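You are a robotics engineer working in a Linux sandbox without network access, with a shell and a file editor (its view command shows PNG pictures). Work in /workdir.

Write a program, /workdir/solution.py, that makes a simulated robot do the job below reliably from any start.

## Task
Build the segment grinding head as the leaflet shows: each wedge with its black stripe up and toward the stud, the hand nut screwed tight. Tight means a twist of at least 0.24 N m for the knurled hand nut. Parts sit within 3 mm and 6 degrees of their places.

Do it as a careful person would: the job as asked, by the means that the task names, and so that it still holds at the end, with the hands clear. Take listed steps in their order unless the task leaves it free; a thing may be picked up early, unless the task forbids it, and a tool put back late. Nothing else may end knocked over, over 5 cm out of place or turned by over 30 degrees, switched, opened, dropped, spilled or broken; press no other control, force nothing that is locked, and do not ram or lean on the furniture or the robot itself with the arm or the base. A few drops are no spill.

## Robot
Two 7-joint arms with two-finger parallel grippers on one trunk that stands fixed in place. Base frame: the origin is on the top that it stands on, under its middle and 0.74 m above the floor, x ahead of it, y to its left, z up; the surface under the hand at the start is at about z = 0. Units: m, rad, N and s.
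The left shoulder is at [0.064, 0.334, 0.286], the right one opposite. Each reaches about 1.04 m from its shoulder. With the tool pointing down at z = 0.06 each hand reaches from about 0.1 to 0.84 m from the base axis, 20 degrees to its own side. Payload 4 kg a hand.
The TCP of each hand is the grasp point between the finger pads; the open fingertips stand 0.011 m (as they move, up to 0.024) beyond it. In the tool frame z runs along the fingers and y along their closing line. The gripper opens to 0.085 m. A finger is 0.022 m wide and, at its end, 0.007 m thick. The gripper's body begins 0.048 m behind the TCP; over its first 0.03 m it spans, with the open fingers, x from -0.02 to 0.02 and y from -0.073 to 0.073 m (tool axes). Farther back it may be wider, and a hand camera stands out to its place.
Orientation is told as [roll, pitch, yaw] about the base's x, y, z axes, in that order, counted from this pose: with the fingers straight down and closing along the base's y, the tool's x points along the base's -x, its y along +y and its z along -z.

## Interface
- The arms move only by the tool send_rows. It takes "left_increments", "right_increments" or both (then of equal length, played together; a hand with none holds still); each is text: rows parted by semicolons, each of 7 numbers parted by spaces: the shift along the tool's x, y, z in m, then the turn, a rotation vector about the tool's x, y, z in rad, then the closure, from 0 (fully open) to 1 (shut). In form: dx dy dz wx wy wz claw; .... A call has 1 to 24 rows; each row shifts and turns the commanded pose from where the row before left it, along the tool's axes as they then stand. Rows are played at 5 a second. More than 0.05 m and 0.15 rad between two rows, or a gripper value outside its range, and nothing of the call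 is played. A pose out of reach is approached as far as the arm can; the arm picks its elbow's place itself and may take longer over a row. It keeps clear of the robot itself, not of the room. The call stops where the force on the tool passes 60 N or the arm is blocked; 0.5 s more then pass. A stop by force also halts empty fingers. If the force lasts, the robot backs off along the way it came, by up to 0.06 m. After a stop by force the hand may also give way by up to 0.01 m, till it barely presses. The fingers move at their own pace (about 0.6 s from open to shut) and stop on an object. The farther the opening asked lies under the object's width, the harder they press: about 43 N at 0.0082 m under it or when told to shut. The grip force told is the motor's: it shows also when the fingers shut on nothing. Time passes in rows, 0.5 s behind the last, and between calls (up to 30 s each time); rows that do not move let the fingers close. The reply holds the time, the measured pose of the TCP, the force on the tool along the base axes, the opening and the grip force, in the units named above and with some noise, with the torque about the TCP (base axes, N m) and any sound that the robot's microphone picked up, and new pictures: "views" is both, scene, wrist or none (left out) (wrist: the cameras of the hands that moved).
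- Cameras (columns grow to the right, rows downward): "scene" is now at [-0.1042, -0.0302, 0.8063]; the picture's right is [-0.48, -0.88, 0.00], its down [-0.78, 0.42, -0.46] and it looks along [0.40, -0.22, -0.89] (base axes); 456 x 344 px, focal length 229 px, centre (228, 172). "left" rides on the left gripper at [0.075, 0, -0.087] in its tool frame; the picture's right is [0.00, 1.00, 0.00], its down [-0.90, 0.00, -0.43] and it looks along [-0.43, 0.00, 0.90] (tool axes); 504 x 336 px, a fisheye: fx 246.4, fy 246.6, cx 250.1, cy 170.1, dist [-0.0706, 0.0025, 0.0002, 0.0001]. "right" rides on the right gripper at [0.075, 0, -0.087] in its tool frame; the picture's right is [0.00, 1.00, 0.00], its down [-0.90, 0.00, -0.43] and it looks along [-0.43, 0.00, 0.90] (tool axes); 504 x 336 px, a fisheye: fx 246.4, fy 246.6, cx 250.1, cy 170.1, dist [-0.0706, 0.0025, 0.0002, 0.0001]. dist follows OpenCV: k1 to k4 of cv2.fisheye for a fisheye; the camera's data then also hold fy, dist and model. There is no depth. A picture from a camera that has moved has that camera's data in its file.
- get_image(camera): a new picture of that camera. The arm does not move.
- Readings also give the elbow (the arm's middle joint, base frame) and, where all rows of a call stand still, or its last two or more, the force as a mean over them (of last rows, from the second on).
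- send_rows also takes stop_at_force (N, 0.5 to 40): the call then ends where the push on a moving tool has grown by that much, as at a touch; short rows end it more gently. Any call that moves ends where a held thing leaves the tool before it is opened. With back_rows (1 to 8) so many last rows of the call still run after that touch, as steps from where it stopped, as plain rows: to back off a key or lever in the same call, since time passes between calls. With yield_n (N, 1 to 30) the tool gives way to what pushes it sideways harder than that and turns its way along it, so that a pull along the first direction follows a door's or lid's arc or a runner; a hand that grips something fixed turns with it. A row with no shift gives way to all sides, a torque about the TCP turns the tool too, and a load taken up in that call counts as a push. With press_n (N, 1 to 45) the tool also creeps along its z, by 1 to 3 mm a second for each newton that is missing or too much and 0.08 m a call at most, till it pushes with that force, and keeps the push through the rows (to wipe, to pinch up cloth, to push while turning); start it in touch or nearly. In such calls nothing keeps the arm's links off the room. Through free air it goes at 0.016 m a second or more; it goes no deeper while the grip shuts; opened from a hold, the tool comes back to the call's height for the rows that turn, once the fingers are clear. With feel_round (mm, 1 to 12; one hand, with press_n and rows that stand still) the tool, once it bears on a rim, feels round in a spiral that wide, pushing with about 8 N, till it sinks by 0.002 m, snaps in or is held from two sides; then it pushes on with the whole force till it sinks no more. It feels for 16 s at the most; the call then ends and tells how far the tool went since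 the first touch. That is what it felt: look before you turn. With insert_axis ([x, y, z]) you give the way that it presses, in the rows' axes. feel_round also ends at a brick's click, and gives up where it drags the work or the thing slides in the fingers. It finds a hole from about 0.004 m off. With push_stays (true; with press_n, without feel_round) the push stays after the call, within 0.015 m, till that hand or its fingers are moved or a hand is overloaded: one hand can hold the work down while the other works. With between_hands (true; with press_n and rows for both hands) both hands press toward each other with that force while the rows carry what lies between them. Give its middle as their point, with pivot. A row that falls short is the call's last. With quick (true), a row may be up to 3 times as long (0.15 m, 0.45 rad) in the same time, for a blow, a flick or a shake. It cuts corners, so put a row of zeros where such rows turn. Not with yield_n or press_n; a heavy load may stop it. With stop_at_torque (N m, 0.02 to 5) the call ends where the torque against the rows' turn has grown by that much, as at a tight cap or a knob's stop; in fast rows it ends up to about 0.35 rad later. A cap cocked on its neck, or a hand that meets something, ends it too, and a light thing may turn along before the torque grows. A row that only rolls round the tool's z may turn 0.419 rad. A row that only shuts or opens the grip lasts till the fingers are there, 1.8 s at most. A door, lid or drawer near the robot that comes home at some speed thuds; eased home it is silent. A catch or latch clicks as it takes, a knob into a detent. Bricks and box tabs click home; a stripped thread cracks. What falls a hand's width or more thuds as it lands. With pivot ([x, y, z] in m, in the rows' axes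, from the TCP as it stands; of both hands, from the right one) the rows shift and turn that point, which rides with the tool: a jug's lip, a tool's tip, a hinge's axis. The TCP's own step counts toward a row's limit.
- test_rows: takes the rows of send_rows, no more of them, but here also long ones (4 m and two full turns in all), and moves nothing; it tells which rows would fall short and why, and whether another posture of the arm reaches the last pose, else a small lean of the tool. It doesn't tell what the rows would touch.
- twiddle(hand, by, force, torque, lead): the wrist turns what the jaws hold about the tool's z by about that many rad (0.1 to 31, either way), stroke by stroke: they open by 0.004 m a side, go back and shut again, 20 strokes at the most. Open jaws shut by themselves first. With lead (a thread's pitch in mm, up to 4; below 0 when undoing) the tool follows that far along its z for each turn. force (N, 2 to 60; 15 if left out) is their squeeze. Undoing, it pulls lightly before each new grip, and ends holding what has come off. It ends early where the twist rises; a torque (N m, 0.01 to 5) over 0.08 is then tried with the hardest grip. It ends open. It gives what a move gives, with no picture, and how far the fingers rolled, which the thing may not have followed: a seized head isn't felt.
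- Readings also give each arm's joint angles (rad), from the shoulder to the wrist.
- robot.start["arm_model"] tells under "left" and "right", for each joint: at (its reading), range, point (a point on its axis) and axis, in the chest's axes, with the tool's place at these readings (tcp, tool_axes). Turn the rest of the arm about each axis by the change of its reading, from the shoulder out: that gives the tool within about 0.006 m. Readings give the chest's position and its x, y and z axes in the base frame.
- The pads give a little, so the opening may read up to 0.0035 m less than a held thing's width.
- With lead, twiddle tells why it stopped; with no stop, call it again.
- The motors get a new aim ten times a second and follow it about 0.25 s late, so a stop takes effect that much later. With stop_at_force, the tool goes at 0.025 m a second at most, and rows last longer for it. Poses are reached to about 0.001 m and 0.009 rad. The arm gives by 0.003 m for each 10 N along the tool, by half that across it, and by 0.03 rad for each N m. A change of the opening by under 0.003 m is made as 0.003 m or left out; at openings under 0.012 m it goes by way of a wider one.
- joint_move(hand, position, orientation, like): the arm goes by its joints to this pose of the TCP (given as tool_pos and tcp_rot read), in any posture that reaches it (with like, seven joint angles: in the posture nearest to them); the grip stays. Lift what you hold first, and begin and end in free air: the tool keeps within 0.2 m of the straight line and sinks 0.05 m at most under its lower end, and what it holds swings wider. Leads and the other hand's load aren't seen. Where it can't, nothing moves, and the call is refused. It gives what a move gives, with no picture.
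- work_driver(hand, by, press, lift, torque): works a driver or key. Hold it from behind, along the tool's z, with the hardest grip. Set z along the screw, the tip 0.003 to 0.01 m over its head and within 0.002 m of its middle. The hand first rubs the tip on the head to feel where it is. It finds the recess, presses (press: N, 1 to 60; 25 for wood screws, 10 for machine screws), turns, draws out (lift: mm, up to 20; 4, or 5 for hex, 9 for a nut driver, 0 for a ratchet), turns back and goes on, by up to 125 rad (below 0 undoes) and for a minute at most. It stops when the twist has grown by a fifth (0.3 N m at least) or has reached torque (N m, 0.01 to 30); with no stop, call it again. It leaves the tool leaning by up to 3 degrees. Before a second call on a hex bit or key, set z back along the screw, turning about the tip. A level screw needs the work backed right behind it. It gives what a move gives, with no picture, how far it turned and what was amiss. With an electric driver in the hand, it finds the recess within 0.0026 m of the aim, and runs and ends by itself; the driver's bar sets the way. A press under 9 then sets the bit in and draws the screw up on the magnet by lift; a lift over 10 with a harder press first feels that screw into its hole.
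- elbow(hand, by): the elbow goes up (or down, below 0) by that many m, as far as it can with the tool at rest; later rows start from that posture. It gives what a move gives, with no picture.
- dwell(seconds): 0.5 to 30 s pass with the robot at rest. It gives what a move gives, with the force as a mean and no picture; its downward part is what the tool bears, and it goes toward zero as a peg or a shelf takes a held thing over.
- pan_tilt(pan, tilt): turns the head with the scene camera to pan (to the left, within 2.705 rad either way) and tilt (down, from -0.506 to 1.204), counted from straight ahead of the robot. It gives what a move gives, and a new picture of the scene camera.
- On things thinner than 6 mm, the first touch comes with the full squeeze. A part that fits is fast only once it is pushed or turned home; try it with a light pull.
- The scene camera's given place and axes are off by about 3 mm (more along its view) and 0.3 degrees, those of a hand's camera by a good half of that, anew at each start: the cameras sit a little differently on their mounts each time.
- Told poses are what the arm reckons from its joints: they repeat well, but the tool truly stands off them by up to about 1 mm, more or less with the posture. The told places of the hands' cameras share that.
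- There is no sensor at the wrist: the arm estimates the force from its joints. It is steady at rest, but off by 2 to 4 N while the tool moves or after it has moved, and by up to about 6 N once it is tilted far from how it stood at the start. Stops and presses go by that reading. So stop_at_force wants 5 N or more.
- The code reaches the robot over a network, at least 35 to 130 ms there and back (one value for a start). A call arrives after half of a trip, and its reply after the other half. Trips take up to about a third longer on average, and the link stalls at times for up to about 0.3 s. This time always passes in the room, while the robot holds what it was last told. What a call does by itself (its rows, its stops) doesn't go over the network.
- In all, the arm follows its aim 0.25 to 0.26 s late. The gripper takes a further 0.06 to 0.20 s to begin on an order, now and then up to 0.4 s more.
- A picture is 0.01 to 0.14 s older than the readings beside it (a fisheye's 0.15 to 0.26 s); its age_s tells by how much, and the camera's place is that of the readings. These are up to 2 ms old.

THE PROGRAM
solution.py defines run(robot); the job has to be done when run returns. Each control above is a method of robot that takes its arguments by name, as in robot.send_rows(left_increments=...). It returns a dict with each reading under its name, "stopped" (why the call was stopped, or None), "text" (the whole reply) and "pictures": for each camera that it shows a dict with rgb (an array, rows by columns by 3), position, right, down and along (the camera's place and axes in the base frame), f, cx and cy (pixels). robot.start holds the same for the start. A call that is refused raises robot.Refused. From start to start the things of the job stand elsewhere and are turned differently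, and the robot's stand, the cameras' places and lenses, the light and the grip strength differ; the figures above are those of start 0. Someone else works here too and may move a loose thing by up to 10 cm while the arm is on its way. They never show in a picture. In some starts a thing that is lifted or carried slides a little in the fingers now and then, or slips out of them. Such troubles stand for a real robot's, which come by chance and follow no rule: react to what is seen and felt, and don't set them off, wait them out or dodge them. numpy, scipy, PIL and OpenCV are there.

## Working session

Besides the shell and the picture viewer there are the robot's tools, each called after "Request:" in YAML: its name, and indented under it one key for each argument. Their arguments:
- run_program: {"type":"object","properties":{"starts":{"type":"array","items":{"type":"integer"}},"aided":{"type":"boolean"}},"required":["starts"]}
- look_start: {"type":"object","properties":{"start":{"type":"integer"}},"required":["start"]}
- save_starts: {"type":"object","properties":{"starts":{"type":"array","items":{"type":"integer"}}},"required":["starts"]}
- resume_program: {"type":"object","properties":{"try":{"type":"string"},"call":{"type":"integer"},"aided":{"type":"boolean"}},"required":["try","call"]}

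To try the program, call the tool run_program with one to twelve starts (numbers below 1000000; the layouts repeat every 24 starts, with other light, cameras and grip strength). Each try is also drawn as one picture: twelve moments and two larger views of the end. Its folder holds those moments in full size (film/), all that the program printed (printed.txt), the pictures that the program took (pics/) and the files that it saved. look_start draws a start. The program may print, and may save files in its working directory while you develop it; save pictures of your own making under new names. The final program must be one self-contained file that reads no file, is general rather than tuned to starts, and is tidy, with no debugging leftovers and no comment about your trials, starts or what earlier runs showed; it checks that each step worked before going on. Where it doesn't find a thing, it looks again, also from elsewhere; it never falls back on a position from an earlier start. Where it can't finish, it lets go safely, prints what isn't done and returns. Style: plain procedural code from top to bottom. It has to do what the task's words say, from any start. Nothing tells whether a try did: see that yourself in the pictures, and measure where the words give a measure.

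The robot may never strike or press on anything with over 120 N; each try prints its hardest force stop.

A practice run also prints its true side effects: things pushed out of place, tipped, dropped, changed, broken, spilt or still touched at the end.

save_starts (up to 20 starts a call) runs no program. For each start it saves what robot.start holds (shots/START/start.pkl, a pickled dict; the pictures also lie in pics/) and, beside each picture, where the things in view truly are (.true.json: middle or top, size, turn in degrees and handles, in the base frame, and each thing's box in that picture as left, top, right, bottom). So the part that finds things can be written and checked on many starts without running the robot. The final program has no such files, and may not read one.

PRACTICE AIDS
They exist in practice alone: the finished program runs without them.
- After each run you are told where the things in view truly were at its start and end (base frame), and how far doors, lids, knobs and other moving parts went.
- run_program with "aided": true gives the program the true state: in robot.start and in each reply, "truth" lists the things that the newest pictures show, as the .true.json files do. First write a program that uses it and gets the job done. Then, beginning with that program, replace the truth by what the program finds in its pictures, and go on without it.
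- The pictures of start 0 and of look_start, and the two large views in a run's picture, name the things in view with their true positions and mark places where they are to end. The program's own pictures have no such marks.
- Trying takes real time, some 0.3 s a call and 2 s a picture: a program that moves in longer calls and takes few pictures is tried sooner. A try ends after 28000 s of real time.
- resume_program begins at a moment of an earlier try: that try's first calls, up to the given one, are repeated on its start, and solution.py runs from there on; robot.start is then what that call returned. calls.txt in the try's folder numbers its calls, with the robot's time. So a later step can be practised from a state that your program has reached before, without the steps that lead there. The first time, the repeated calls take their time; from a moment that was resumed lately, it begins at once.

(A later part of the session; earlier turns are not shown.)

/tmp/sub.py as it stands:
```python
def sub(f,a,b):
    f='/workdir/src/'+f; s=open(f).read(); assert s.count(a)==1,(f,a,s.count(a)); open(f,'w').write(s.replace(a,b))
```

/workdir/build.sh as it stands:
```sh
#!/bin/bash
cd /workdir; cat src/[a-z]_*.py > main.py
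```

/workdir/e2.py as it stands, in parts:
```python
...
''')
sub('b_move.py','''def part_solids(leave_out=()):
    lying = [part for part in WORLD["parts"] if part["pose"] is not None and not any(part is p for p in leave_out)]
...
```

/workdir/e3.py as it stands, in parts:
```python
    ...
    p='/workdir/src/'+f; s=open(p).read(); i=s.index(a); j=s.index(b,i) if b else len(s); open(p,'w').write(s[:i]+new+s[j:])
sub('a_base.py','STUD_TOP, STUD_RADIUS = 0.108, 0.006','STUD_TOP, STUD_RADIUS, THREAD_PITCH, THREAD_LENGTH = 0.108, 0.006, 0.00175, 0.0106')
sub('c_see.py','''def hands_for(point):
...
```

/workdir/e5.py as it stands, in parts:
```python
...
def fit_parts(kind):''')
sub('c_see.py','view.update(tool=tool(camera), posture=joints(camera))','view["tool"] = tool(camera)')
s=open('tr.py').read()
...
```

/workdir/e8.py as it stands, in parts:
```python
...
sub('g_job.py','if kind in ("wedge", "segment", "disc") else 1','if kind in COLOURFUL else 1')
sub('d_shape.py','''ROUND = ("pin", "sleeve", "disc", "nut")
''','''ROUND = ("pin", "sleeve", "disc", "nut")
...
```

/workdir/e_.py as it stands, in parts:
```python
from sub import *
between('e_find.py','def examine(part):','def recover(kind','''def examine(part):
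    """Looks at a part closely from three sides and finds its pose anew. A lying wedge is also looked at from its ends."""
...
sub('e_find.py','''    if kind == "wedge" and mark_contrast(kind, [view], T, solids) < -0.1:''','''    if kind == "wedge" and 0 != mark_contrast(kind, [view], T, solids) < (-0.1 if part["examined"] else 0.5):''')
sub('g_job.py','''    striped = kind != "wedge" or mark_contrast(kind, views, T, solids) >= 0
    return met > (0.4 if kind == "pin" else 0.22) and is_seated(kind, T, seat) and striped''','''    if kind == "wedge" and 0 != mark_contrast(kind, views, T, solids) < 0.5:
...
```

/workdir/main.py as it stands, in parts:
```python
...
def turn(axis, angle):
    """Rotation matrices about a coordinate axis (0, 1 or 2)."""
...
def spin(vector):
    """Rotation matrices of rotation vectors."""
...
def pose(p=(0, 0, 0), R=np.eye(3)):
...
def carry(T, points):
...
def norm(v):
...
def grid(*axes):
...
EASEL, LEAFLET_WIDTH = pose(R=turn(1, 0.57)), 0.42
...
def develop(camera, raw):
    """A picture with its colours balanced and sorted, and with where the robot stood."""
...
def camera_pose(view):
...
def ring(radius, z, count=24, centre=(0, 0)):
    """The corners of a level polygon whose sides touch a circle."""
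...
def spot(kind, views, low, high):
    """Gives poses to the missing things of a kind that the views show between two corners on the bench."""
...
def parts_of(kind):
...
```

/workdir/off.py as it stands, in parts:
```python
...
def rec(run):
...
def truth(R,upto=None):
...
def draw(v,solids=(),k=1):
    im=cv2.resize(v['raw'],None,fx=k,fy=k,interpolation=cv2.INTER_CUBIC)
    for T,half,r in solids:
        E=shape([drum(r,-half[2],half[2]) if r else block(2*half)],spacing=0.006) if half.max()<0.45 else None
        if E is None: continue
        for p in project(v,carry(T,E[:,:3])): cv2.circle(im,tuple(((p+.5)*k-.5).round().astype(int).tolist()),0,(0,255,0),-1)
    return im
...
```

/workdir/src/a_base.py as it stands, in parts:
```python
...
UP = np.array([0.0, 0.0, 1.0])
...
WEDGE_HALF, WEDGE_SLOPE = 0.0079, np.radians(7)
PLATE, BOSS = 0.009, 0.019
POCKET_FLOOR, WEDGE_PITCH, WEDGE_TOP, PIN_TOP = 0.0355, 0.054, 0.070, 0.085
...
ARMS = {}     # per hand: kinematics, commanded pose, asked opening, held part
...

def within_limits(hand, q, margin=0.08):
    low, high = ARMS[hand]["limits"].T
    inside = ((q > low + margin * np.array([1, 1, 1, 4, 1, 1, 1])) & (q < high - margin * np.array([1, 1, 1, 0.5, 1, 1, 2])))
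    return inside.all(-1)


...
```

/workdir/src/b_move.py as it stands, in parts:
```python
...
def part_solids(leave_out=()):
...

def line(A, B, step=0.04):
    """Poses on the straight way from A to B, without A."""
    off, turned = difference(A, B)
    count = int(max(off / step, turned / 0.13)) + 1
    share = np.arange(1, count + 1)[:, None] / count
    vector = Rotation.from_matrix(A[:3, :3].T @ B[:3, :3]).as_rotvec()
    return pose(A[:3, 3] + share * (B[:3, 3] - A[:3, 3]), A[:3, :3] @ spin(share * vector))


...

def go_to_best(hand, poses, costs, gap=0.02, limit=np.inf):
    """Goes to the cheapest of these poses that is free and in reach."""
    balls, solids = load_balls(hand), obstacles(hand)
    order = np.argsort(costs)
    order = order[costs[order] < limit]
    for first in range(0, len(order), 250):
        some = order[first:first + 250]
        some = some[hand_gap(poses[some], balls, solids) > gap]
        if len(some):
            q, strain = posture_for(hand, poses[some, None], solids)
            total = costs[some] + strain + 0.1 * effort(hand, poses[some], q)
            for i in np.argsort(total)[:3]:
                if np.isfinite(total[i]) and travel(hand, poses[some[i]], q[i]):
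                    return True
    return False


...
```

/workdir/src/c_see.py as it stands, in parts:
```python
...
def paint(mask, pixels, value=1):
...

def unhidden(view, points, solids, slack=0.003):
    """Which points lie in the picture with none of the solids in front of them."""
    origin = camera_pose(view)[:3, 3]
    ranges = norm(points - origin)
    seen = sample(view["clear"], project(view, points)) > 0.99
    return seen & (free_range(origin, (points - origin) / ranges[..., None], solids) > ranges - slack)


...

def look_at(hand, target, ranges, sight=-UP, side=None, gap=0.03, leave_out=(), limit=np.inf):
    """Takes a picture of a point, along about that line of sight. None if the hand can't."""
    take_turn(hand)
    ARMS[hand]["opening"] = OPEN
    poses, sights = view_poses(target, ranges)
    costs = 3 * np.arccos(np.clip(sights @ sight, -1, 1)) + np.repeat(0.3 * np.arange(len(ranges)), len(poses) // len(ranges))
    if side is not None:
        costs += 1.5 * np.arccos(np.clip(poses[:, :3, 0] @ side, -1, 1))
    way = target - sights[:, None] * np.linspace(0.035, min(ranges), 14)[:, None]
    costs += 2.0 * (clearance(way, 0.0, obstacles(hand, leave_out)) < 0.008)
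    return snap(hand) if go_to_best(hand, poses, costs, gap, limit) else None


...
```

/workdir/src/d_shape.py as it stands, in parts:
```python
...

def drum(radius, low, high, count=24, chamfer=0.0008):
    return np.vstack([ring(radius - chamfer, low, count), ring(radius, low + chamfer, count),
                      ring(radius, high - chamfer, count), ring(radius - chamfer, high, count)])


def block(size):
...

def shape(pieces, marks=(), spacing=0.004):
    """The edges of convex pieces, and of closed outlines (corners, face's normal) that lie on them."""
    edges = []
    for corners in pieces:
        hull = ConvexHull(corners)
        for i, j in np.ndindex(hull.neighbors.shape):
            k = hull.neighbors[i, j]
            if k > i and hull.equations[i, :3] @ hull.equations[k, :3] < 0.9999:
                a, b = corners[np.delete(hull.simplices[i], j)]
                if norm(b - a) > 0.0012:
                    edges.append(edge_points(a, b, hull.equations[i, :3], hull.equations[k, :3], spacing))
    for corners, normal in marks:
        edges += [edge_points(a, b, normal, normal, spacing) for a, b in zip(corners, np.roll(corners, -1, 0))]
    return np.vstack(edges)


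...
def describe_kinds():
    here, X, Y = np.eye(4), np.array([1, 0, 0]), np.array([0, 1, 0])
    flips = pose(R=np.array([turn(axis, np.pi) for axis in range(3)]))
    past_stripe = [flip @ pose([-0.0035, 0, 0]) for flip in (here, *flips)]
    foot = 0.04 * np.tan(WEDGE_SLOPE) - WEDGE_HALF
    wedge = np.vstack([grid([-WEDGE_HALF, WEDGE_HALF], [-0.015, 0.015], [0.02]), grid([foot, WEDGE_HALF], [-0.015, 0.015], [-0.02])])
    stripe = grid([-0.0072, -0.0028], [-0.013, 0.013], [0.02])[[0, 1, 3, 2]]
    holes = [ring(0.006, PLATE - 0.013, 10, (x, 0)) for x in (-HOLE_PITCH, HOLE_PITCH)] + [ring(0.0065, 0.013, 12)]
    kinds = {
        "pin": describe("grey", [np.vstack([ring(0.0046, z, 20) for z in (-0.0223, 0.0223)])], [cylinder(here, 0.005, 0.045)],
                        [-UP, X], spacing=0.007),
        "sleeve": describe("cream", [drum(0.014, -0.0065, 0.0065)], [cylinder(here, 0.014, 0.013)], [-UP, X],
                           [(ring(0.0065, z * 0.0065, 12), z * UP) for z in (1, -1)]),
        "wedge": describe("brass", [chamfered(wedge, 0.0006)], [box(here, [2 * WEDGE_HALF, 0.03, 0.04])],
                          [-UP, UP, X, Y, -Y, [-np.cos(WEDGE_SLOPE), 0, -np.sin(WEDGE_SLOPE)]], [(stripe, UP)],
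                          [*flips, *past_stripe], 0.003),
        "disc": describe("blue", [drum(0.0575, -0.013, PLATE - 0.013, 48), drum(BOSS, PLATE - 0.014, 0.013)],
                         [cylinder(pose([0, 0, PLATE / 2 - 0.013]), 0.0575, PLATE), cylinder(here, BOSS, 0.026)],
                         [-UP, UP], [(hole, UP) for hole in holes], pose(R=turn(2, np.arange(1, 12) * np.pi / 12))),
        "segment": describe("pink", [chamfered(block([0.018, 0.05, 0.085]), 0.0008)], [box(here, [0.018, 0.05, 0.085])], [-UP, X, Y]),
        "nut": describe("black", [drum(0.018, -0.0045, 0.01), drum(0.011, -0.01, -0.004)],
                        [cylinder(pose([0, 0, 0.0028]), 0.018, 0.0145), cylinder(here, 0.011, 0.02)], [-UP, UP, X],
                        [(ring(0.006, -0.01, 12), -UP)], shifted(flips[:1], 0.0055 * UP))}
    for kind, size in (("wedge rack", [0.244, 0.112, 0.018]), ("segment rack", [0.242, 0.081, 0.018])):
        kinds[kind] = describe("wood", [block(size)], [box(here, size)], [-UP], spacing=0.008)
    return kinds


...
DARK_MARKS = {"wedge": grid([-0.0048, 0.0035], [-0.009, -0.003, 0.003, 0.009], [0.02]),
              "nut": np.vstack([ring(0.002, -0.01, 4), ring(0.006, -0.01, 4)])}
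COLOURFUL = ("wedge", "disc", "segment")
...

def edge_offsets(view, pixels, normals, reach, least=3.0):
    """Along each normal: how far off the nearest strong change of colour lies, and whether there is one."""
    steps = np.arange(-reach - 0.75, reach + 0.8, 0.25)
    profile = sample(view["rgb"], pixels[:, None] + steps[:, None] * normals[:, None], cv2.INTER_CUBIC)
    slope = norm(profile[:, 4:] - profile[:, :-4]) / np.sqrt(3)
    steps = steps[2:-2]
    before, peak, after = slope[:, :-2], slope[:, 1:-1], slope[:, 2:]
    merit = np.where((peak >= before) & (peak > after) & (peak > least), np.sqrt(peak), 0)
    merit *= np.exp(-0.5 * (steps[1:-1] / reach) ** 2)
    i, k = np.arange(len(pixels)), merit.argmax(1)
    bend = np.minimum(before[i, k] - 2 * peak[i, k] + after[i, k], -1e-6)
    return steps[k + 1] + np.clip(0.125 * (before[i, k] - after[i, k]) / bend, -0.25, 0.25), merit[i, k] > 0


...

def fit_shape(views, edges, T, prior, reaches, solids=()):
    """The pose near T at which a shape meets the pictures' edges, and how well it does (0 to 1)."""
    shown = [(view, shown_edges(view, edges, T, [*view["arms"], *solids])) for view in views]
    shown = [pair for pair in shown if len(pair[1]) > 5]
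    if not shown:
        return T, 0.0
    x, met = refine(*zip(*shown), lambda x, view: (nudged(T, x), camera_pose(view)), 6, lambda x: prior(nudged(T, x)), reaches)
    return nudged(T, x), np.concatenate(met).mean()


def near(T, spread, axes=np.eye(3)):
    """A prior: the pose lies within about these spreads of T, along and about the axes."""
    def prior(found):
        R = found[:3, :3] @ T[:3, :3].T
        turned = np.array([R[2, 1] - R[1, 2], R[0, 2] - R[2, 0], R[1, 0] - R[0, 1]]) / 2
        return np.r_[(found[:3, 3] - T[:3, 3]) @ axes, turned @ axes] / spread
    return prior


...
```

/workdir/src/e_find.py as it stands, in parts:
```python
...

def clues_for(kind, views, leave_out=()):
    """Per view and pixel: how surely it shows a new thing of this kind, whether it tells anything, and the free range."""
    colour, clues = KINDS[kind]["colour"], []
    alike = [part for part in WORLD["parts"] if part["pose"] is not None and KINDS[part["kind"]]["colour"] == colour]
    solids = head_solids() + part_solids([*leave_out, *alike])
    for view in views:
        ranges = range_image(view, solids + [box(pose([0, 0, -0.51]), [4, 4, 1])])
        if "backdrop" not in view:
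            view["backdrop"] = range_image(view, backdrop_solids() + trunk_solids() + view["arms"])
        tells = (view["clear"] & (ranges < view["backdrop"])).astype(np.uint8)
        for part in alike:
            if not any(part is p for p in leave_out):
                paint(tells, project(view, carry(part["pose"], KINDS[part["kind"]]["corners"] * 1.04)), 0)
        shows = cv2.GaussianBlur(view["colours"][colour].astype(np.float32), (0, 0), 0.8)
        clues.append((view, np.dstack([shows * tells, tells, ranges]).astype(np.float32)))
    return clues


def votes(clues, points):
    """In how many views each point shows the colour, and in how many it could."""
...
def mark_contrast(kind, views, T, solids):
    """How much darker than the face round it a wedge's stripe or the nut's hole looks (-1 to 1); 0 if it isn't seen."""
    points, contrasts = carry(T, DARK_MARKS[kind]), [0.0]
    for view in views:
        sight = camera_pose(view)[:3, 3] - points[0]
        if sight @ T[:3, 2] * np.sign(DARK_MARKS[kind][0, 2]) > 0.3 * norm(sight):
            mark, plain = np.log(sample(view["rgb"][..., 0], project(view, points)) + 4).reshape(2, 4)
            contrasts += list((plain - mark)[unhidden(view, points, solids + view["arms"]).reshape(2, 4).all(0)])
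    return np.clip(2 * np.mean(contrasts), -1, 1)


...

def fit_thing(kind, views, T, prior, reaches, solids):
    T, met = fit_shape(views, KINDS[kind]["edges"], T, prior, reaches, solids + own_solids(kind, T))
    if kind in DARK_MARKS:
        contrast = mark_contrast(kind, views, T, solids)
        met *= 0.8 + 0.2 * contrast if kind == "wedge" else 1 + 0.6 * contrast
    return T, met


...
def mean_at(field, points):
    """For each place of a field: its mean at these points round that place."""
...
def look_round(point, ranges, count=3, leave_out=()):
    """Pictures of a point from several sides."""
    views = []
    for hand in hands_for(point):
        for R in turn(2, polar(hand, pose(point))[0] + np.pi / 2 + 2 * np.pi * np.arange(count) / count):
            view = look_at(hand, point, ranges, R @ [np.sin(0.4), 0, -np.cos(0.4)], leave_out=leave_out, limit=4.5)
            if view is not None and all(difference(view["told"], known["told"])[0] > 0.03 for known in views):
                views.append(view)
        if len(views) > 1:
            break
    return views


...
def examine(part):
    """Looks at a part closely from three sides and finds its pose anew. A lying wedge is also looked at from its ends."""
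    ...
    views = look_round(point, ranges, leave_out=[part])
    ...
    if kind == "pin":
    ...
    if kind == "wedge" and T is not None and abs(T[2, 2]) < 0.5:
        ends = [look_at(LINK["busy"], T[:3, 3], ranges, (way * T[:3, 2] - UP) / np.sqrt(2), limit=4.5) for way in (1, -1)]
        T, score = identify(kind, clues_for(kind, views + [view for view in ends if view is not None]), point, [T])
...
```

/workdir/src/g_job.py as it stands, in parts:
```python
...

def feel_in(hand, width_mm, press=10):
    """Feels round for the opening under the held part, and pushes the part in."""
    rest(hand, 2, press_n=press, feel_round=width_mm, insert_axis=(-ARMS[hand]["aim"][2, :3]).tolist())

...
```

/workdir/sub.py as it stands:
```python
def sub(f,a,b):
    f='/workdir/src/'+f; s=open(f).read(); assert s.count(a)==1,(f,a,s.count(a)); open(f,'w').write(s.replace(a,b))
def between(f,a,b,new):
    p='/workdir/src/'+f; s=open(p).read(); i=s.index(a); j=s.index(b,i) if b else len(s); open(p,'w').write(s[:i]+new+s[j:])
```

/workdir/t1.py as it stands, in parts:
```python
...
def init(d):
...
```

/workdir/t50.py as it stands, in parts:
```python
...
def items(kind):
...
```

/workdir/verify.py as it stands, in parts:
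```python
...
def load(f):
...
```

View /workdir/view/a.png

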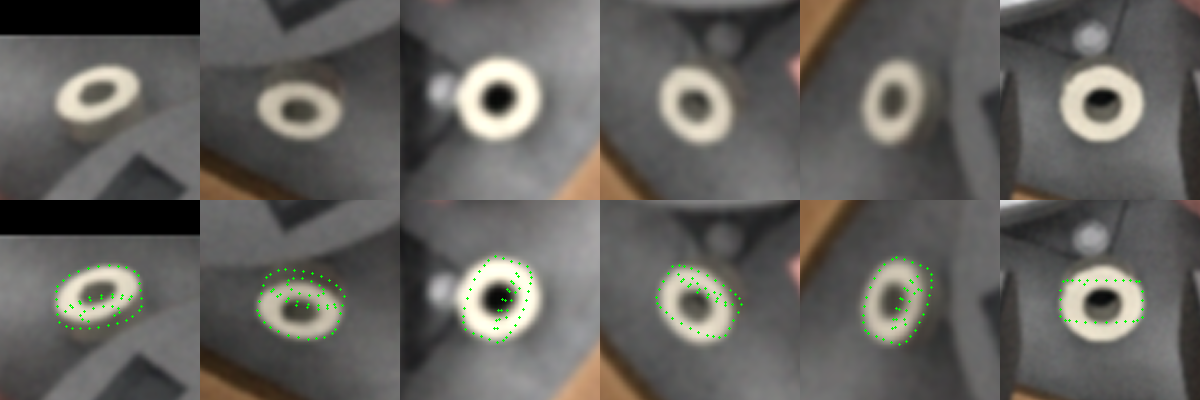

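```bash
cd /workdir; cat > t53.py <<'E'
"first find of the sleeve in recorded runs, for variants"
from t18 import *
import sys
K=M.KINDS['sleeve']; base=list(K['twins'])
MARK=np.vstack([ring(0.002,0.0065,4),ring(0.0075,0.0065,4)])
def setup(name):
    K['twins']=list(base); M.DARK_MARKS.pop('sleeve',None)
    if 'm' in name: M.DARK_MARKS['sleeve']=MARK; K['twins']+=[pose(R=turn(0,np.pi))]
    if 't' in name: K['twins']+=list(pose(R=turn(1,np.array([1.1,-1.1,2.04,-2.04]))))
for pat in sys.argv[1:]:
  for f in sorted(glob.glob(f'runs/{pat}/rec.pkl')):
    run=f.split('/')[1]; R=pickle.load(open(f,'rb')); k=R['kept'][0]; n=min(k['view']['index'],24)
    init(R['start']); V=[]
    for cam,raw,now in R['views'][:n]: LINK['now']=now; V.append(develop(cam,raw))
    for c,m in R['mounts'].items(): CAMERAS[c]['mount']=m
    WORLD.update(bench=k['bench'],hands=R['hands'],floor=0,leaflet=R['travels'][-1]['world']['leaflet'],mirages=[])
    t=[t for t in truth(R,n) if 'sleeve' in t['name']]
    if not t: continue
    t=t[0]; out=[]
    for name in ('','m','mt'):
        setup(name); WORLD['parts']=[dict(p) for p in k['parts']]
        for p in parts_of('sleeve')+parts_of('nut')+parts_of('pin'): p['pose']=None
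        S=[]; f0=M.identify
        def ident(*a): r=f0(*a); S.append(r[1]); return r
        M.identify=ident; spot('sleeve',V[3:],[-.34,-.48],[.3,.48]); M.identify=f0
        T=parts_of('sleeve')[0]['pose']
        out.append('none' if T is None else '%.1fmm %2.0fdeg %.2f/%.2f'%(norm(T[:3,3]-t['centre'])*1000,np.degrees(np.arccos(min(1,abs(T[2,2])))),max(S),sorted([0]+S)[-2]))
    print(run[4:],'tilt',t['tilt'],' | '.join(out),flush=True)
E
(timeout 570 python t53.py 027_start49 029_start73 032_start121 032_start114 "030_start7[78]" "032_start11[5-9]" > view/o1.txt 2>&1) & (timeout 570 python t53.py 029_start66 "030_start8[0-4]" 030_start89 "032_start12[0234]" > view/o2.txt 2>&1); wait; cat view/o1.txt view/o2.txt
```

```text
start49 tilt 22 3.5mm 90deg 0.44/0.43 | 4.6mm  0deg 0.68/0.00 | 0.6mm 19deg 1.02/0.00
start73 tilt 22 3.9mm 67deg 0.42/0.39 | 4.5mm  0deg 0.56/0.00 | 1.8mm 38deg 0.64/0.00
start121 tilt 22 3.1mm 90deg 0.42/0.42 | 4.5mm  0deg 0.63/0.00 | 4.5mm  0deg 0.63/0.00
start114 tilt 50 0.9mm 53deg 0.64/0.00 | 0.9mm 53deg 1.03/0.00 | 0.9mm 53deg 1.03/0.00
start77 tilt 0 0.6mm  0deg 0.67/0.00 | 0.6mm  0deg 1.08/0.00 | 0.6mm  0deg 1.08/0.00
start78 tilt 0 0.6mm  0deg 0.51/0.50 | 0.6mm  0deg 0.79/0.00 | 0.6mm  0deg 0.79/0.00
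start115 tilt 0 0.9mm  0deg 0.49/0.48 | 0.8mm  0deg 0.77/0.00 | 0.8mm  0deg 0.77/0.00
start116 tilt 0 0.7mm  0deg 0.67/0.00 | 0.7mm  0deg 1.06/0.00 | 0.7mm  0deg 1.06/0.00
start117 tilt 0 0.6mm  0deg 0.67/0.00 | 0.6mm  0deg 1.07/0.00 | 0.6mm  0deg 1.07/0.00
start118 tilt 0 1.4mm  0deg 0.56/0.00 | 1.4mm  0deg 0.89/0.00 | 1.4mm  0deg 0.89/0.00
start119 tilt 0 1.1mm  0deg 0.63/0.00 | 1.1mm  0deg 1.01/0.00 | 1.1mm  0deg 1.01/0.00
start66 tilt 50 1.2mm 50deg 0.62/0.00 | 1.2mm 50deg 0.98/0.00 | 1.2mm 50deg 0.98/0.00
start80 tilt 0 0.6mm  0deg 0.62/0.00 | 0.6mm  0deg 0.99/0.00 | 0.6mm  0deg 0.99/0.00
start81 tilt 0 0.6mm  0deg 0.60/0.00 | 0.6mm  0deg 0.95/0.00 | 0.6mm  0deg 0.95/0.00
start82 tilt 0 0.8mm  0deg 0.65/0.00 | 0.8mm  0deg 1.04/0.00 | 0.8mm  0deg 1.04/0.00
start83 tilt 0 0.5mm  0deg 0.67/0.00 | 0.5mm  0deg 1.07/0.00 | 0.5mm  0deg 1.07/0.00
start84 tilt 0 0.6mm  0deg 0.65/0.00 | 0.6mm  0deg 1.03/0.00 | 0.6mm  0deg 1.03/0.00
start89 tilt 0 0.6mm  0deg 0.61/0.00 | 0.6mm  0deg 0.98/0.00 | 0.6mm  0deg 0.98/0.00
start120 tilt 0 0.9mm  0deg 0.53/0.53 | 0.9mm  0deg 0.85/0.00 | 0.9mm  0deg 0.85/0.00
start122 tilt 0 0.8mm  0deg 0.60/0.00 | 0.8mm  0deg 0.96/0.00 | 0.8mm  0deg 0.96/0.00
start123 tilt 0 0.8mm  0deg 0.63/0.00 | 0.8mm  0deg 1.01/0.00 | 0.8mm  0deg 1.01/0.00
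start124 tilt 0 1.3mm  0deg 0.62/0.00 | 1.3mm  0deg 0.99/0.00 | 1.3mm  0deg 0.99/0.00
```

```bash
cd /workdir; python - <<'E'
from sub import *
sub('e_find.py','''met *= 0.8 + 0.2 * contrast if kind == "wedge" else 1 + 0.6 * contrast''','''met *= 1 + 0.6 * contrast if kind == "nut" else 0.8 + 0.2 * contrast''')
s=open('t53.py').read()
s=s.replace("    if 't' in name: K['twins']+=list(pose(R=turn(1,np.array([1.1,-1.1,2.04,-2.04]))))",
"""    if 't' in name: K['twins']+=[flip@pose([0,0,.004],spin(v)) for flip in (np.eye(4),pose(R=turn(0,np.pi))) for v in .4*turn(2,np.arange(4)*np.pi/2)[:,0]]
    if 'u' in name: K['twins']+=list(pose(R=turn(1,np.array([1.1,-1.1,2.04,-2.04]))))""").replace("('','m','mt')","('m','mt','mtu')")
open('t53.py','w').write(s)
E
./build.sh
(timeout 570 python t53.py 027_start49 029_start73 032_start121 032_start114 "030_start78" "032_start115" > view/o1.txt 2>&1) & (timeout 570 python t53.py 029_start66 "030_start8[0-1]"  "032_start12[04]" > view/o2.txt 2>&1); wait; cat view/o1.txt view/o2.txt
```

```text
start49 tilt 22 4.6mm  0deg 0.43/0.42 | 0.7mm 19deg 0.64/0.00 | 0.6mm 19deg 0.64/0.00
start73 tilt 22 1.3mm  0deg 0.39/0.36 | 0.4mm 21deg 0.59/0.00 | 0.4mm 21deg 0.59/0.00
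start121 tilt 22 4.5mm  0deg 0.40/0.39 | 1.1mm 20deg 0.63/0.00 | 1.1mm 20deg 0.63/0.00
start114 tilt 50 0.9mm 53deg 0.64/0.00 | 0.9mm 53deg 0.64/0.00 | 0.9mm 53deg 0.64/0.00
start78 tilt 0 0.6mm  0deg 0.51/0.50 | 0.6mm  0deg 0.51/0.50 | 0.6mm  0deg 0.51/0.50
start115 tilt 0 0.9mm  0deg 0.49/0.48 | 0.9mm  0deg 0.49/0.48 | 0.9mm  0deg 0.49/0.48
start66 tilt 50 1.2mm 50deg 0.61/0.00 | 1.2mm 50deg 0.61/0.00 | 1.2mm 50deg 0.61/0.00
start80 tilt 0 0.6mm  0deg 0.62/0.00 | 0.6mm  0deg 0.62/0.00 | 0.6mm  0deg 0.62/0.00
start81 tilt 0 0.6mm  0deg 0.60/0.00 | 0.6mm  0deg 0.60/0.00 | 0.6mm  0deg 0.60/0.00
start120 tilt 0 0.9mm  0deg 0.53/0.53 | 0.9mm  0deg 0.53/0.53 | 0.9mm  0deg 0.53/0.53
start124 tilt 0 1.3mm  0deg 0.62/0.00 | 1.3mm  0deg 0.62/0.00 | 1.3mm  0deg 0.62/0.00
```

```bash
cd /workdir; python - <<'E'
from sub import *
sub('d_shape.py','''    foot = 0.04 * np.tan''','''    leans = pose(0.004 * UP, spin(0.4 * np.array([X, -X, Y, -Y])))
    foot = 0.04 * np.tan''')
sub('d_shape.py','''[(ring(0.0065, z * 0.0065, 12), z * UP) for z in (1, -1)]),''','''[(ring(0.0065, z * 0.0065, 12), z * UP) for z in (1, -1)], [*leans, flips[0], *flips[0] @ leans]),''')
sub('d_shape.py','''              "nut": np.vstack([ring(0.002, -0.01, 4)''','''              "sleeve": np.vstack([ring(0.002, 0.0065, 4), ring(0.0075, 0.0065, 4)]),
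              "nut": np.vstack([ring(0.002, -0.01, 4)''')
sub('e_find.py',"a wedge's stripe or the nut's hole looks","a wedge's stripe or a part's hole looks")
# unused defaults
sub('a_base.py','''def within_limits(hand, q, margin=0.08):
    low, high = ARMS[hand]["limits"].T
    inside = ((q > low + margin * np.array([1, 1, 1, 4, 1, 1, 1])) & (q < high - margin * np.array([1, 1, 1, 0.5, 1, 1, 2])))
    return inside.all(-1)''','''def within_limits(hand, q):
    low, high = ARMS[hand]["limits"].T
    return ((q > low + [0.08, 0.08, 0.08, 0.32, 0.08, 0.08, 0.08]) & (q < high - [0.08, 0.08, 0.08, 0.04, 0.08, 0.08, 0.16])).all(-1)''')
sub('b_move.py','def line(A, B, step=0.04):','def line(A, B, step):')
sub('b_move.py','costs, gap=0.02, limit=np.inf):','costs, gap, limit=np.inf):')
sub('c_see.py','def unhidden(view, points, solids, slack=0.003):','def unhidden(view, points, solids):')
sub('c_see.py','> ranges - slack)','> ranges - 0.003)')
sub('c_see.py','side=None, gap=0.03, leave_out=(), limit=np.inf):','side=None, leave_out=(), limit=4.5):')
sub('c_see.py','costs, gap, limit) else None','costs, 0.03, limit) else None')
sub('e_find.py','leave_out=leave_out, limit=4.5)','leave_out=leave_out)')
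sub('e_find.py','np.sqrt(2), limit=4.5)','np.sqrt(2))')
sub('d_shape.py','''def drum(radius, low, high, count=24, chamfer=0.0008):
    return np.vstack([ring(radius - chamfer, low, count), ring(radius, low + chamfer, count),
                      ring(radius, high - chamfer, count), ring(radius - chamfer, high, count)])''','''def drum(radius, low, high, count=24):
    return np.vstack([ring(radius - CHAMFER, low, count), ring(radius, low + CHAMFER, count),
                      ring(radius, high - CHAMFER, count), ring(radius - CHAMFER, high, count)])''')
sub('d_shape.py','0.085]), 0.0008)]','0.085]), CHAMFER)]')
sub('a_base.py','PLATE, BOSS = 0.009, 0.019','PLATE, BOSS, CHAMFER = 0.009, 0.019, 0.0008')
sub('d_shape.py','def shape(pieces, marks=(), spacing=0.004):','def shape(pieces, marks, spacing):')
sub('d_shape.py','normals, reach, least=3.0):','normals, reach):')
sub('d_shape.py','(peak > least)','(peak > 3)')
sub('d_shape.py','reaches, solids=()):','reaches, solids):')
sub('d_shape.py','def near(T, spread, axes=np.eye(3)):','def near(T, spread):')
sub('d_shape.py','along and about the axes.',"along and about the base's axes.")
sub('d_shape.py','np.r_[(found[:3, 3] - T[:3, 3]) @ axes, turned @ axes] / spread','np.r_[found[:3, 3] - T[:3, 3], turned] / spread')
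sub('e_find.py','def clues_for(kind, views, leave_out=()):','def clues_for(kind, views):')
sub('e_find.py','part_solids([*leave_out, *alike])','part_solids(alike)')
sub('e_find.py','''            if not any(part is p for p in leave_out):
                paint(tells,''','''            paint(tells,''')
sub('g_job.py','def feel_in(hand, width_mm, press=10):','def feel_in(hand, width_mm):')
sub('g_job.py','press_n=press,','press_n=10,')
E
./build.sh; python unused.py | head -8; awk 'length>140{print FILENAME": "FNR": "$0}' src/*.py; sed -i 's/shape(\[drum(r,-half\[2\],half\[2\]) if r else block(2\*half)\],spacing=0.006)/shape([drum(r,-half[2],half[2]) if r else block(2*half)],[],0.006)/' off.py; python -c "import main"
```

```text
unused function run
long 3 148
['ij', 'arm_model', 'point', 'tcp', 'axis', 'at', 'chest position', 'range', '_tcp_rot', '_tool_pos', '_joint angles', '_gripper_width', '_increments', 'every row is in reach', 'left the tool', 'down', 'along', 'position', 'stop_at_force', 'fingers rolled', 'shut on nothing', 'torque']
src/d_shape.py: 260:         return carry(EASEL, np.vstack([grid([0], [-half, half], np.linspace(0.02, 0.2, 12)), grid([0], np.linspace(-0.2, 0.2, 12), [-margin])]))
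src/e_find.py: 133:     costs = [norm(camera_pose(view)[:3, 3] - point) + 1 - votes([(view, clue)], point + block([0.02] * 3))[1].mean() for view, clue in clues]
src/e_find.py: 220:         *thirds, before, after = (mean_at(field, grid(x + np.array([-0.004, 0, 0.004]), [0], [0]) @ R.T) for x in (-0.016, 0, 0.016, -0.029, 0.029))
```

```bash
cd /workdir; python - <<'E'
from sub import *
sub('d_shape.py','''        return carry(EASEL, np.vstack([grid([0], [-half, half], np.linspace(0.02, 0.2, 12)), grid([0], np.linspace(-0.2, 0.2, 12), [-margin])]))''',
'''        sides, foot = grid([0], [-half, half], np.linspace(0.02, 0.2, 12)), grid([0], np.linspace(-0.2, 0.2, 12), [-margin])
        return carry(EASEL, np.vstack([sides, foot]))''')
sub('e_find.py','''    costs = [norm(camera_pose(view)[:3, 3] - point) + 1 - votes([(view, clue)], point + block([0.02] * 3))[1].mean() for view, clue in clues]''',
'''    around = point + block([0.02] * 3)
    costs = [norm(camera_pose(view)[:3, 3] - point) + 1 - votes([(view, clue)], around)[1].mean() for view, clue in clues]''')
sub('e_find.py','''        *thirds, before, after = (mean_at(field, grid(x + np.array([-0.004, 0, 0.004]), [0], [0]) @ R.T) for x in (-0.016, 0, 0.016, -0.029, 0.029))''',
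'''        *thirds, before, after = (mean_at(field, grid([x - 0.004, x, x + 0.004], [0], [0]) @ R.T)
                                  for x in (-0.016, 0, 0.016, -0.029, 0.029))''')
E
./build.sh; ls runs | sed 's/_.*//' | uniq -c | tail -14 | tr '\n' ' '; echo; for d in runs/02[4-9]* runs/03*; do grep -q FUMBLE $d/log.txt 2>/dev/null && continue; grep -a "FORGET.*by note" $d/log.txt 2>/dev/null | sed 's/.*FORGET //; s/by note//; s/[][]//g' | awk -v d=${d#runs/} '{r=sqrt($2*$2+$3*$3); printf "%s r=%d z=%d\n",$1,r,$4}'; done | sort | awk '{a[$1]=a[$1]" "substr($2,3)"/"substr($3,3)} END{for(k in a)print k,a[k]}'; for d in runs/02[4-9]* runs/03*; do grep -q FUMBLE $d/log.txt 2>/dev/null || echo $d; done | wc -l
```

```text
      6 019       1 020       6 021       4 022       1 023       7 024       8 025       3 026       4 027       1 028      12 029      12 030      12 031      12 032 
wedge  118/182 121/157 138/142 184/180 254/148 275/78 290/149 296/152 298/178 301/158 304/147 323/164 324/149 326/181 336/165 337/155 343/185 351/160 363/163 367/172 369/165 373/178 382/178 447/162
segment  119/199 131/199 134/205 146/191 149/189 160/201 166/194 175/152 201/207 206/127 208/245 276/237 285/281 322/200 364/200 380/208 86/295
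nut  144/148 145/156 247/156 30/140
pin  115/206 116/169 116/207 116/207 124/193 124/194 125/169 125/194 130/203 150/170 152/169 154/176 155/169 156/169 156/200 156/201 157/169 157/201 158/168 161/207 177/168 199/169 205/169 243/175 324/130 356/133 358/149 383/118 427/150 88/212
disc  322/136 358/159 410/159
sleeve  84/184
71
```

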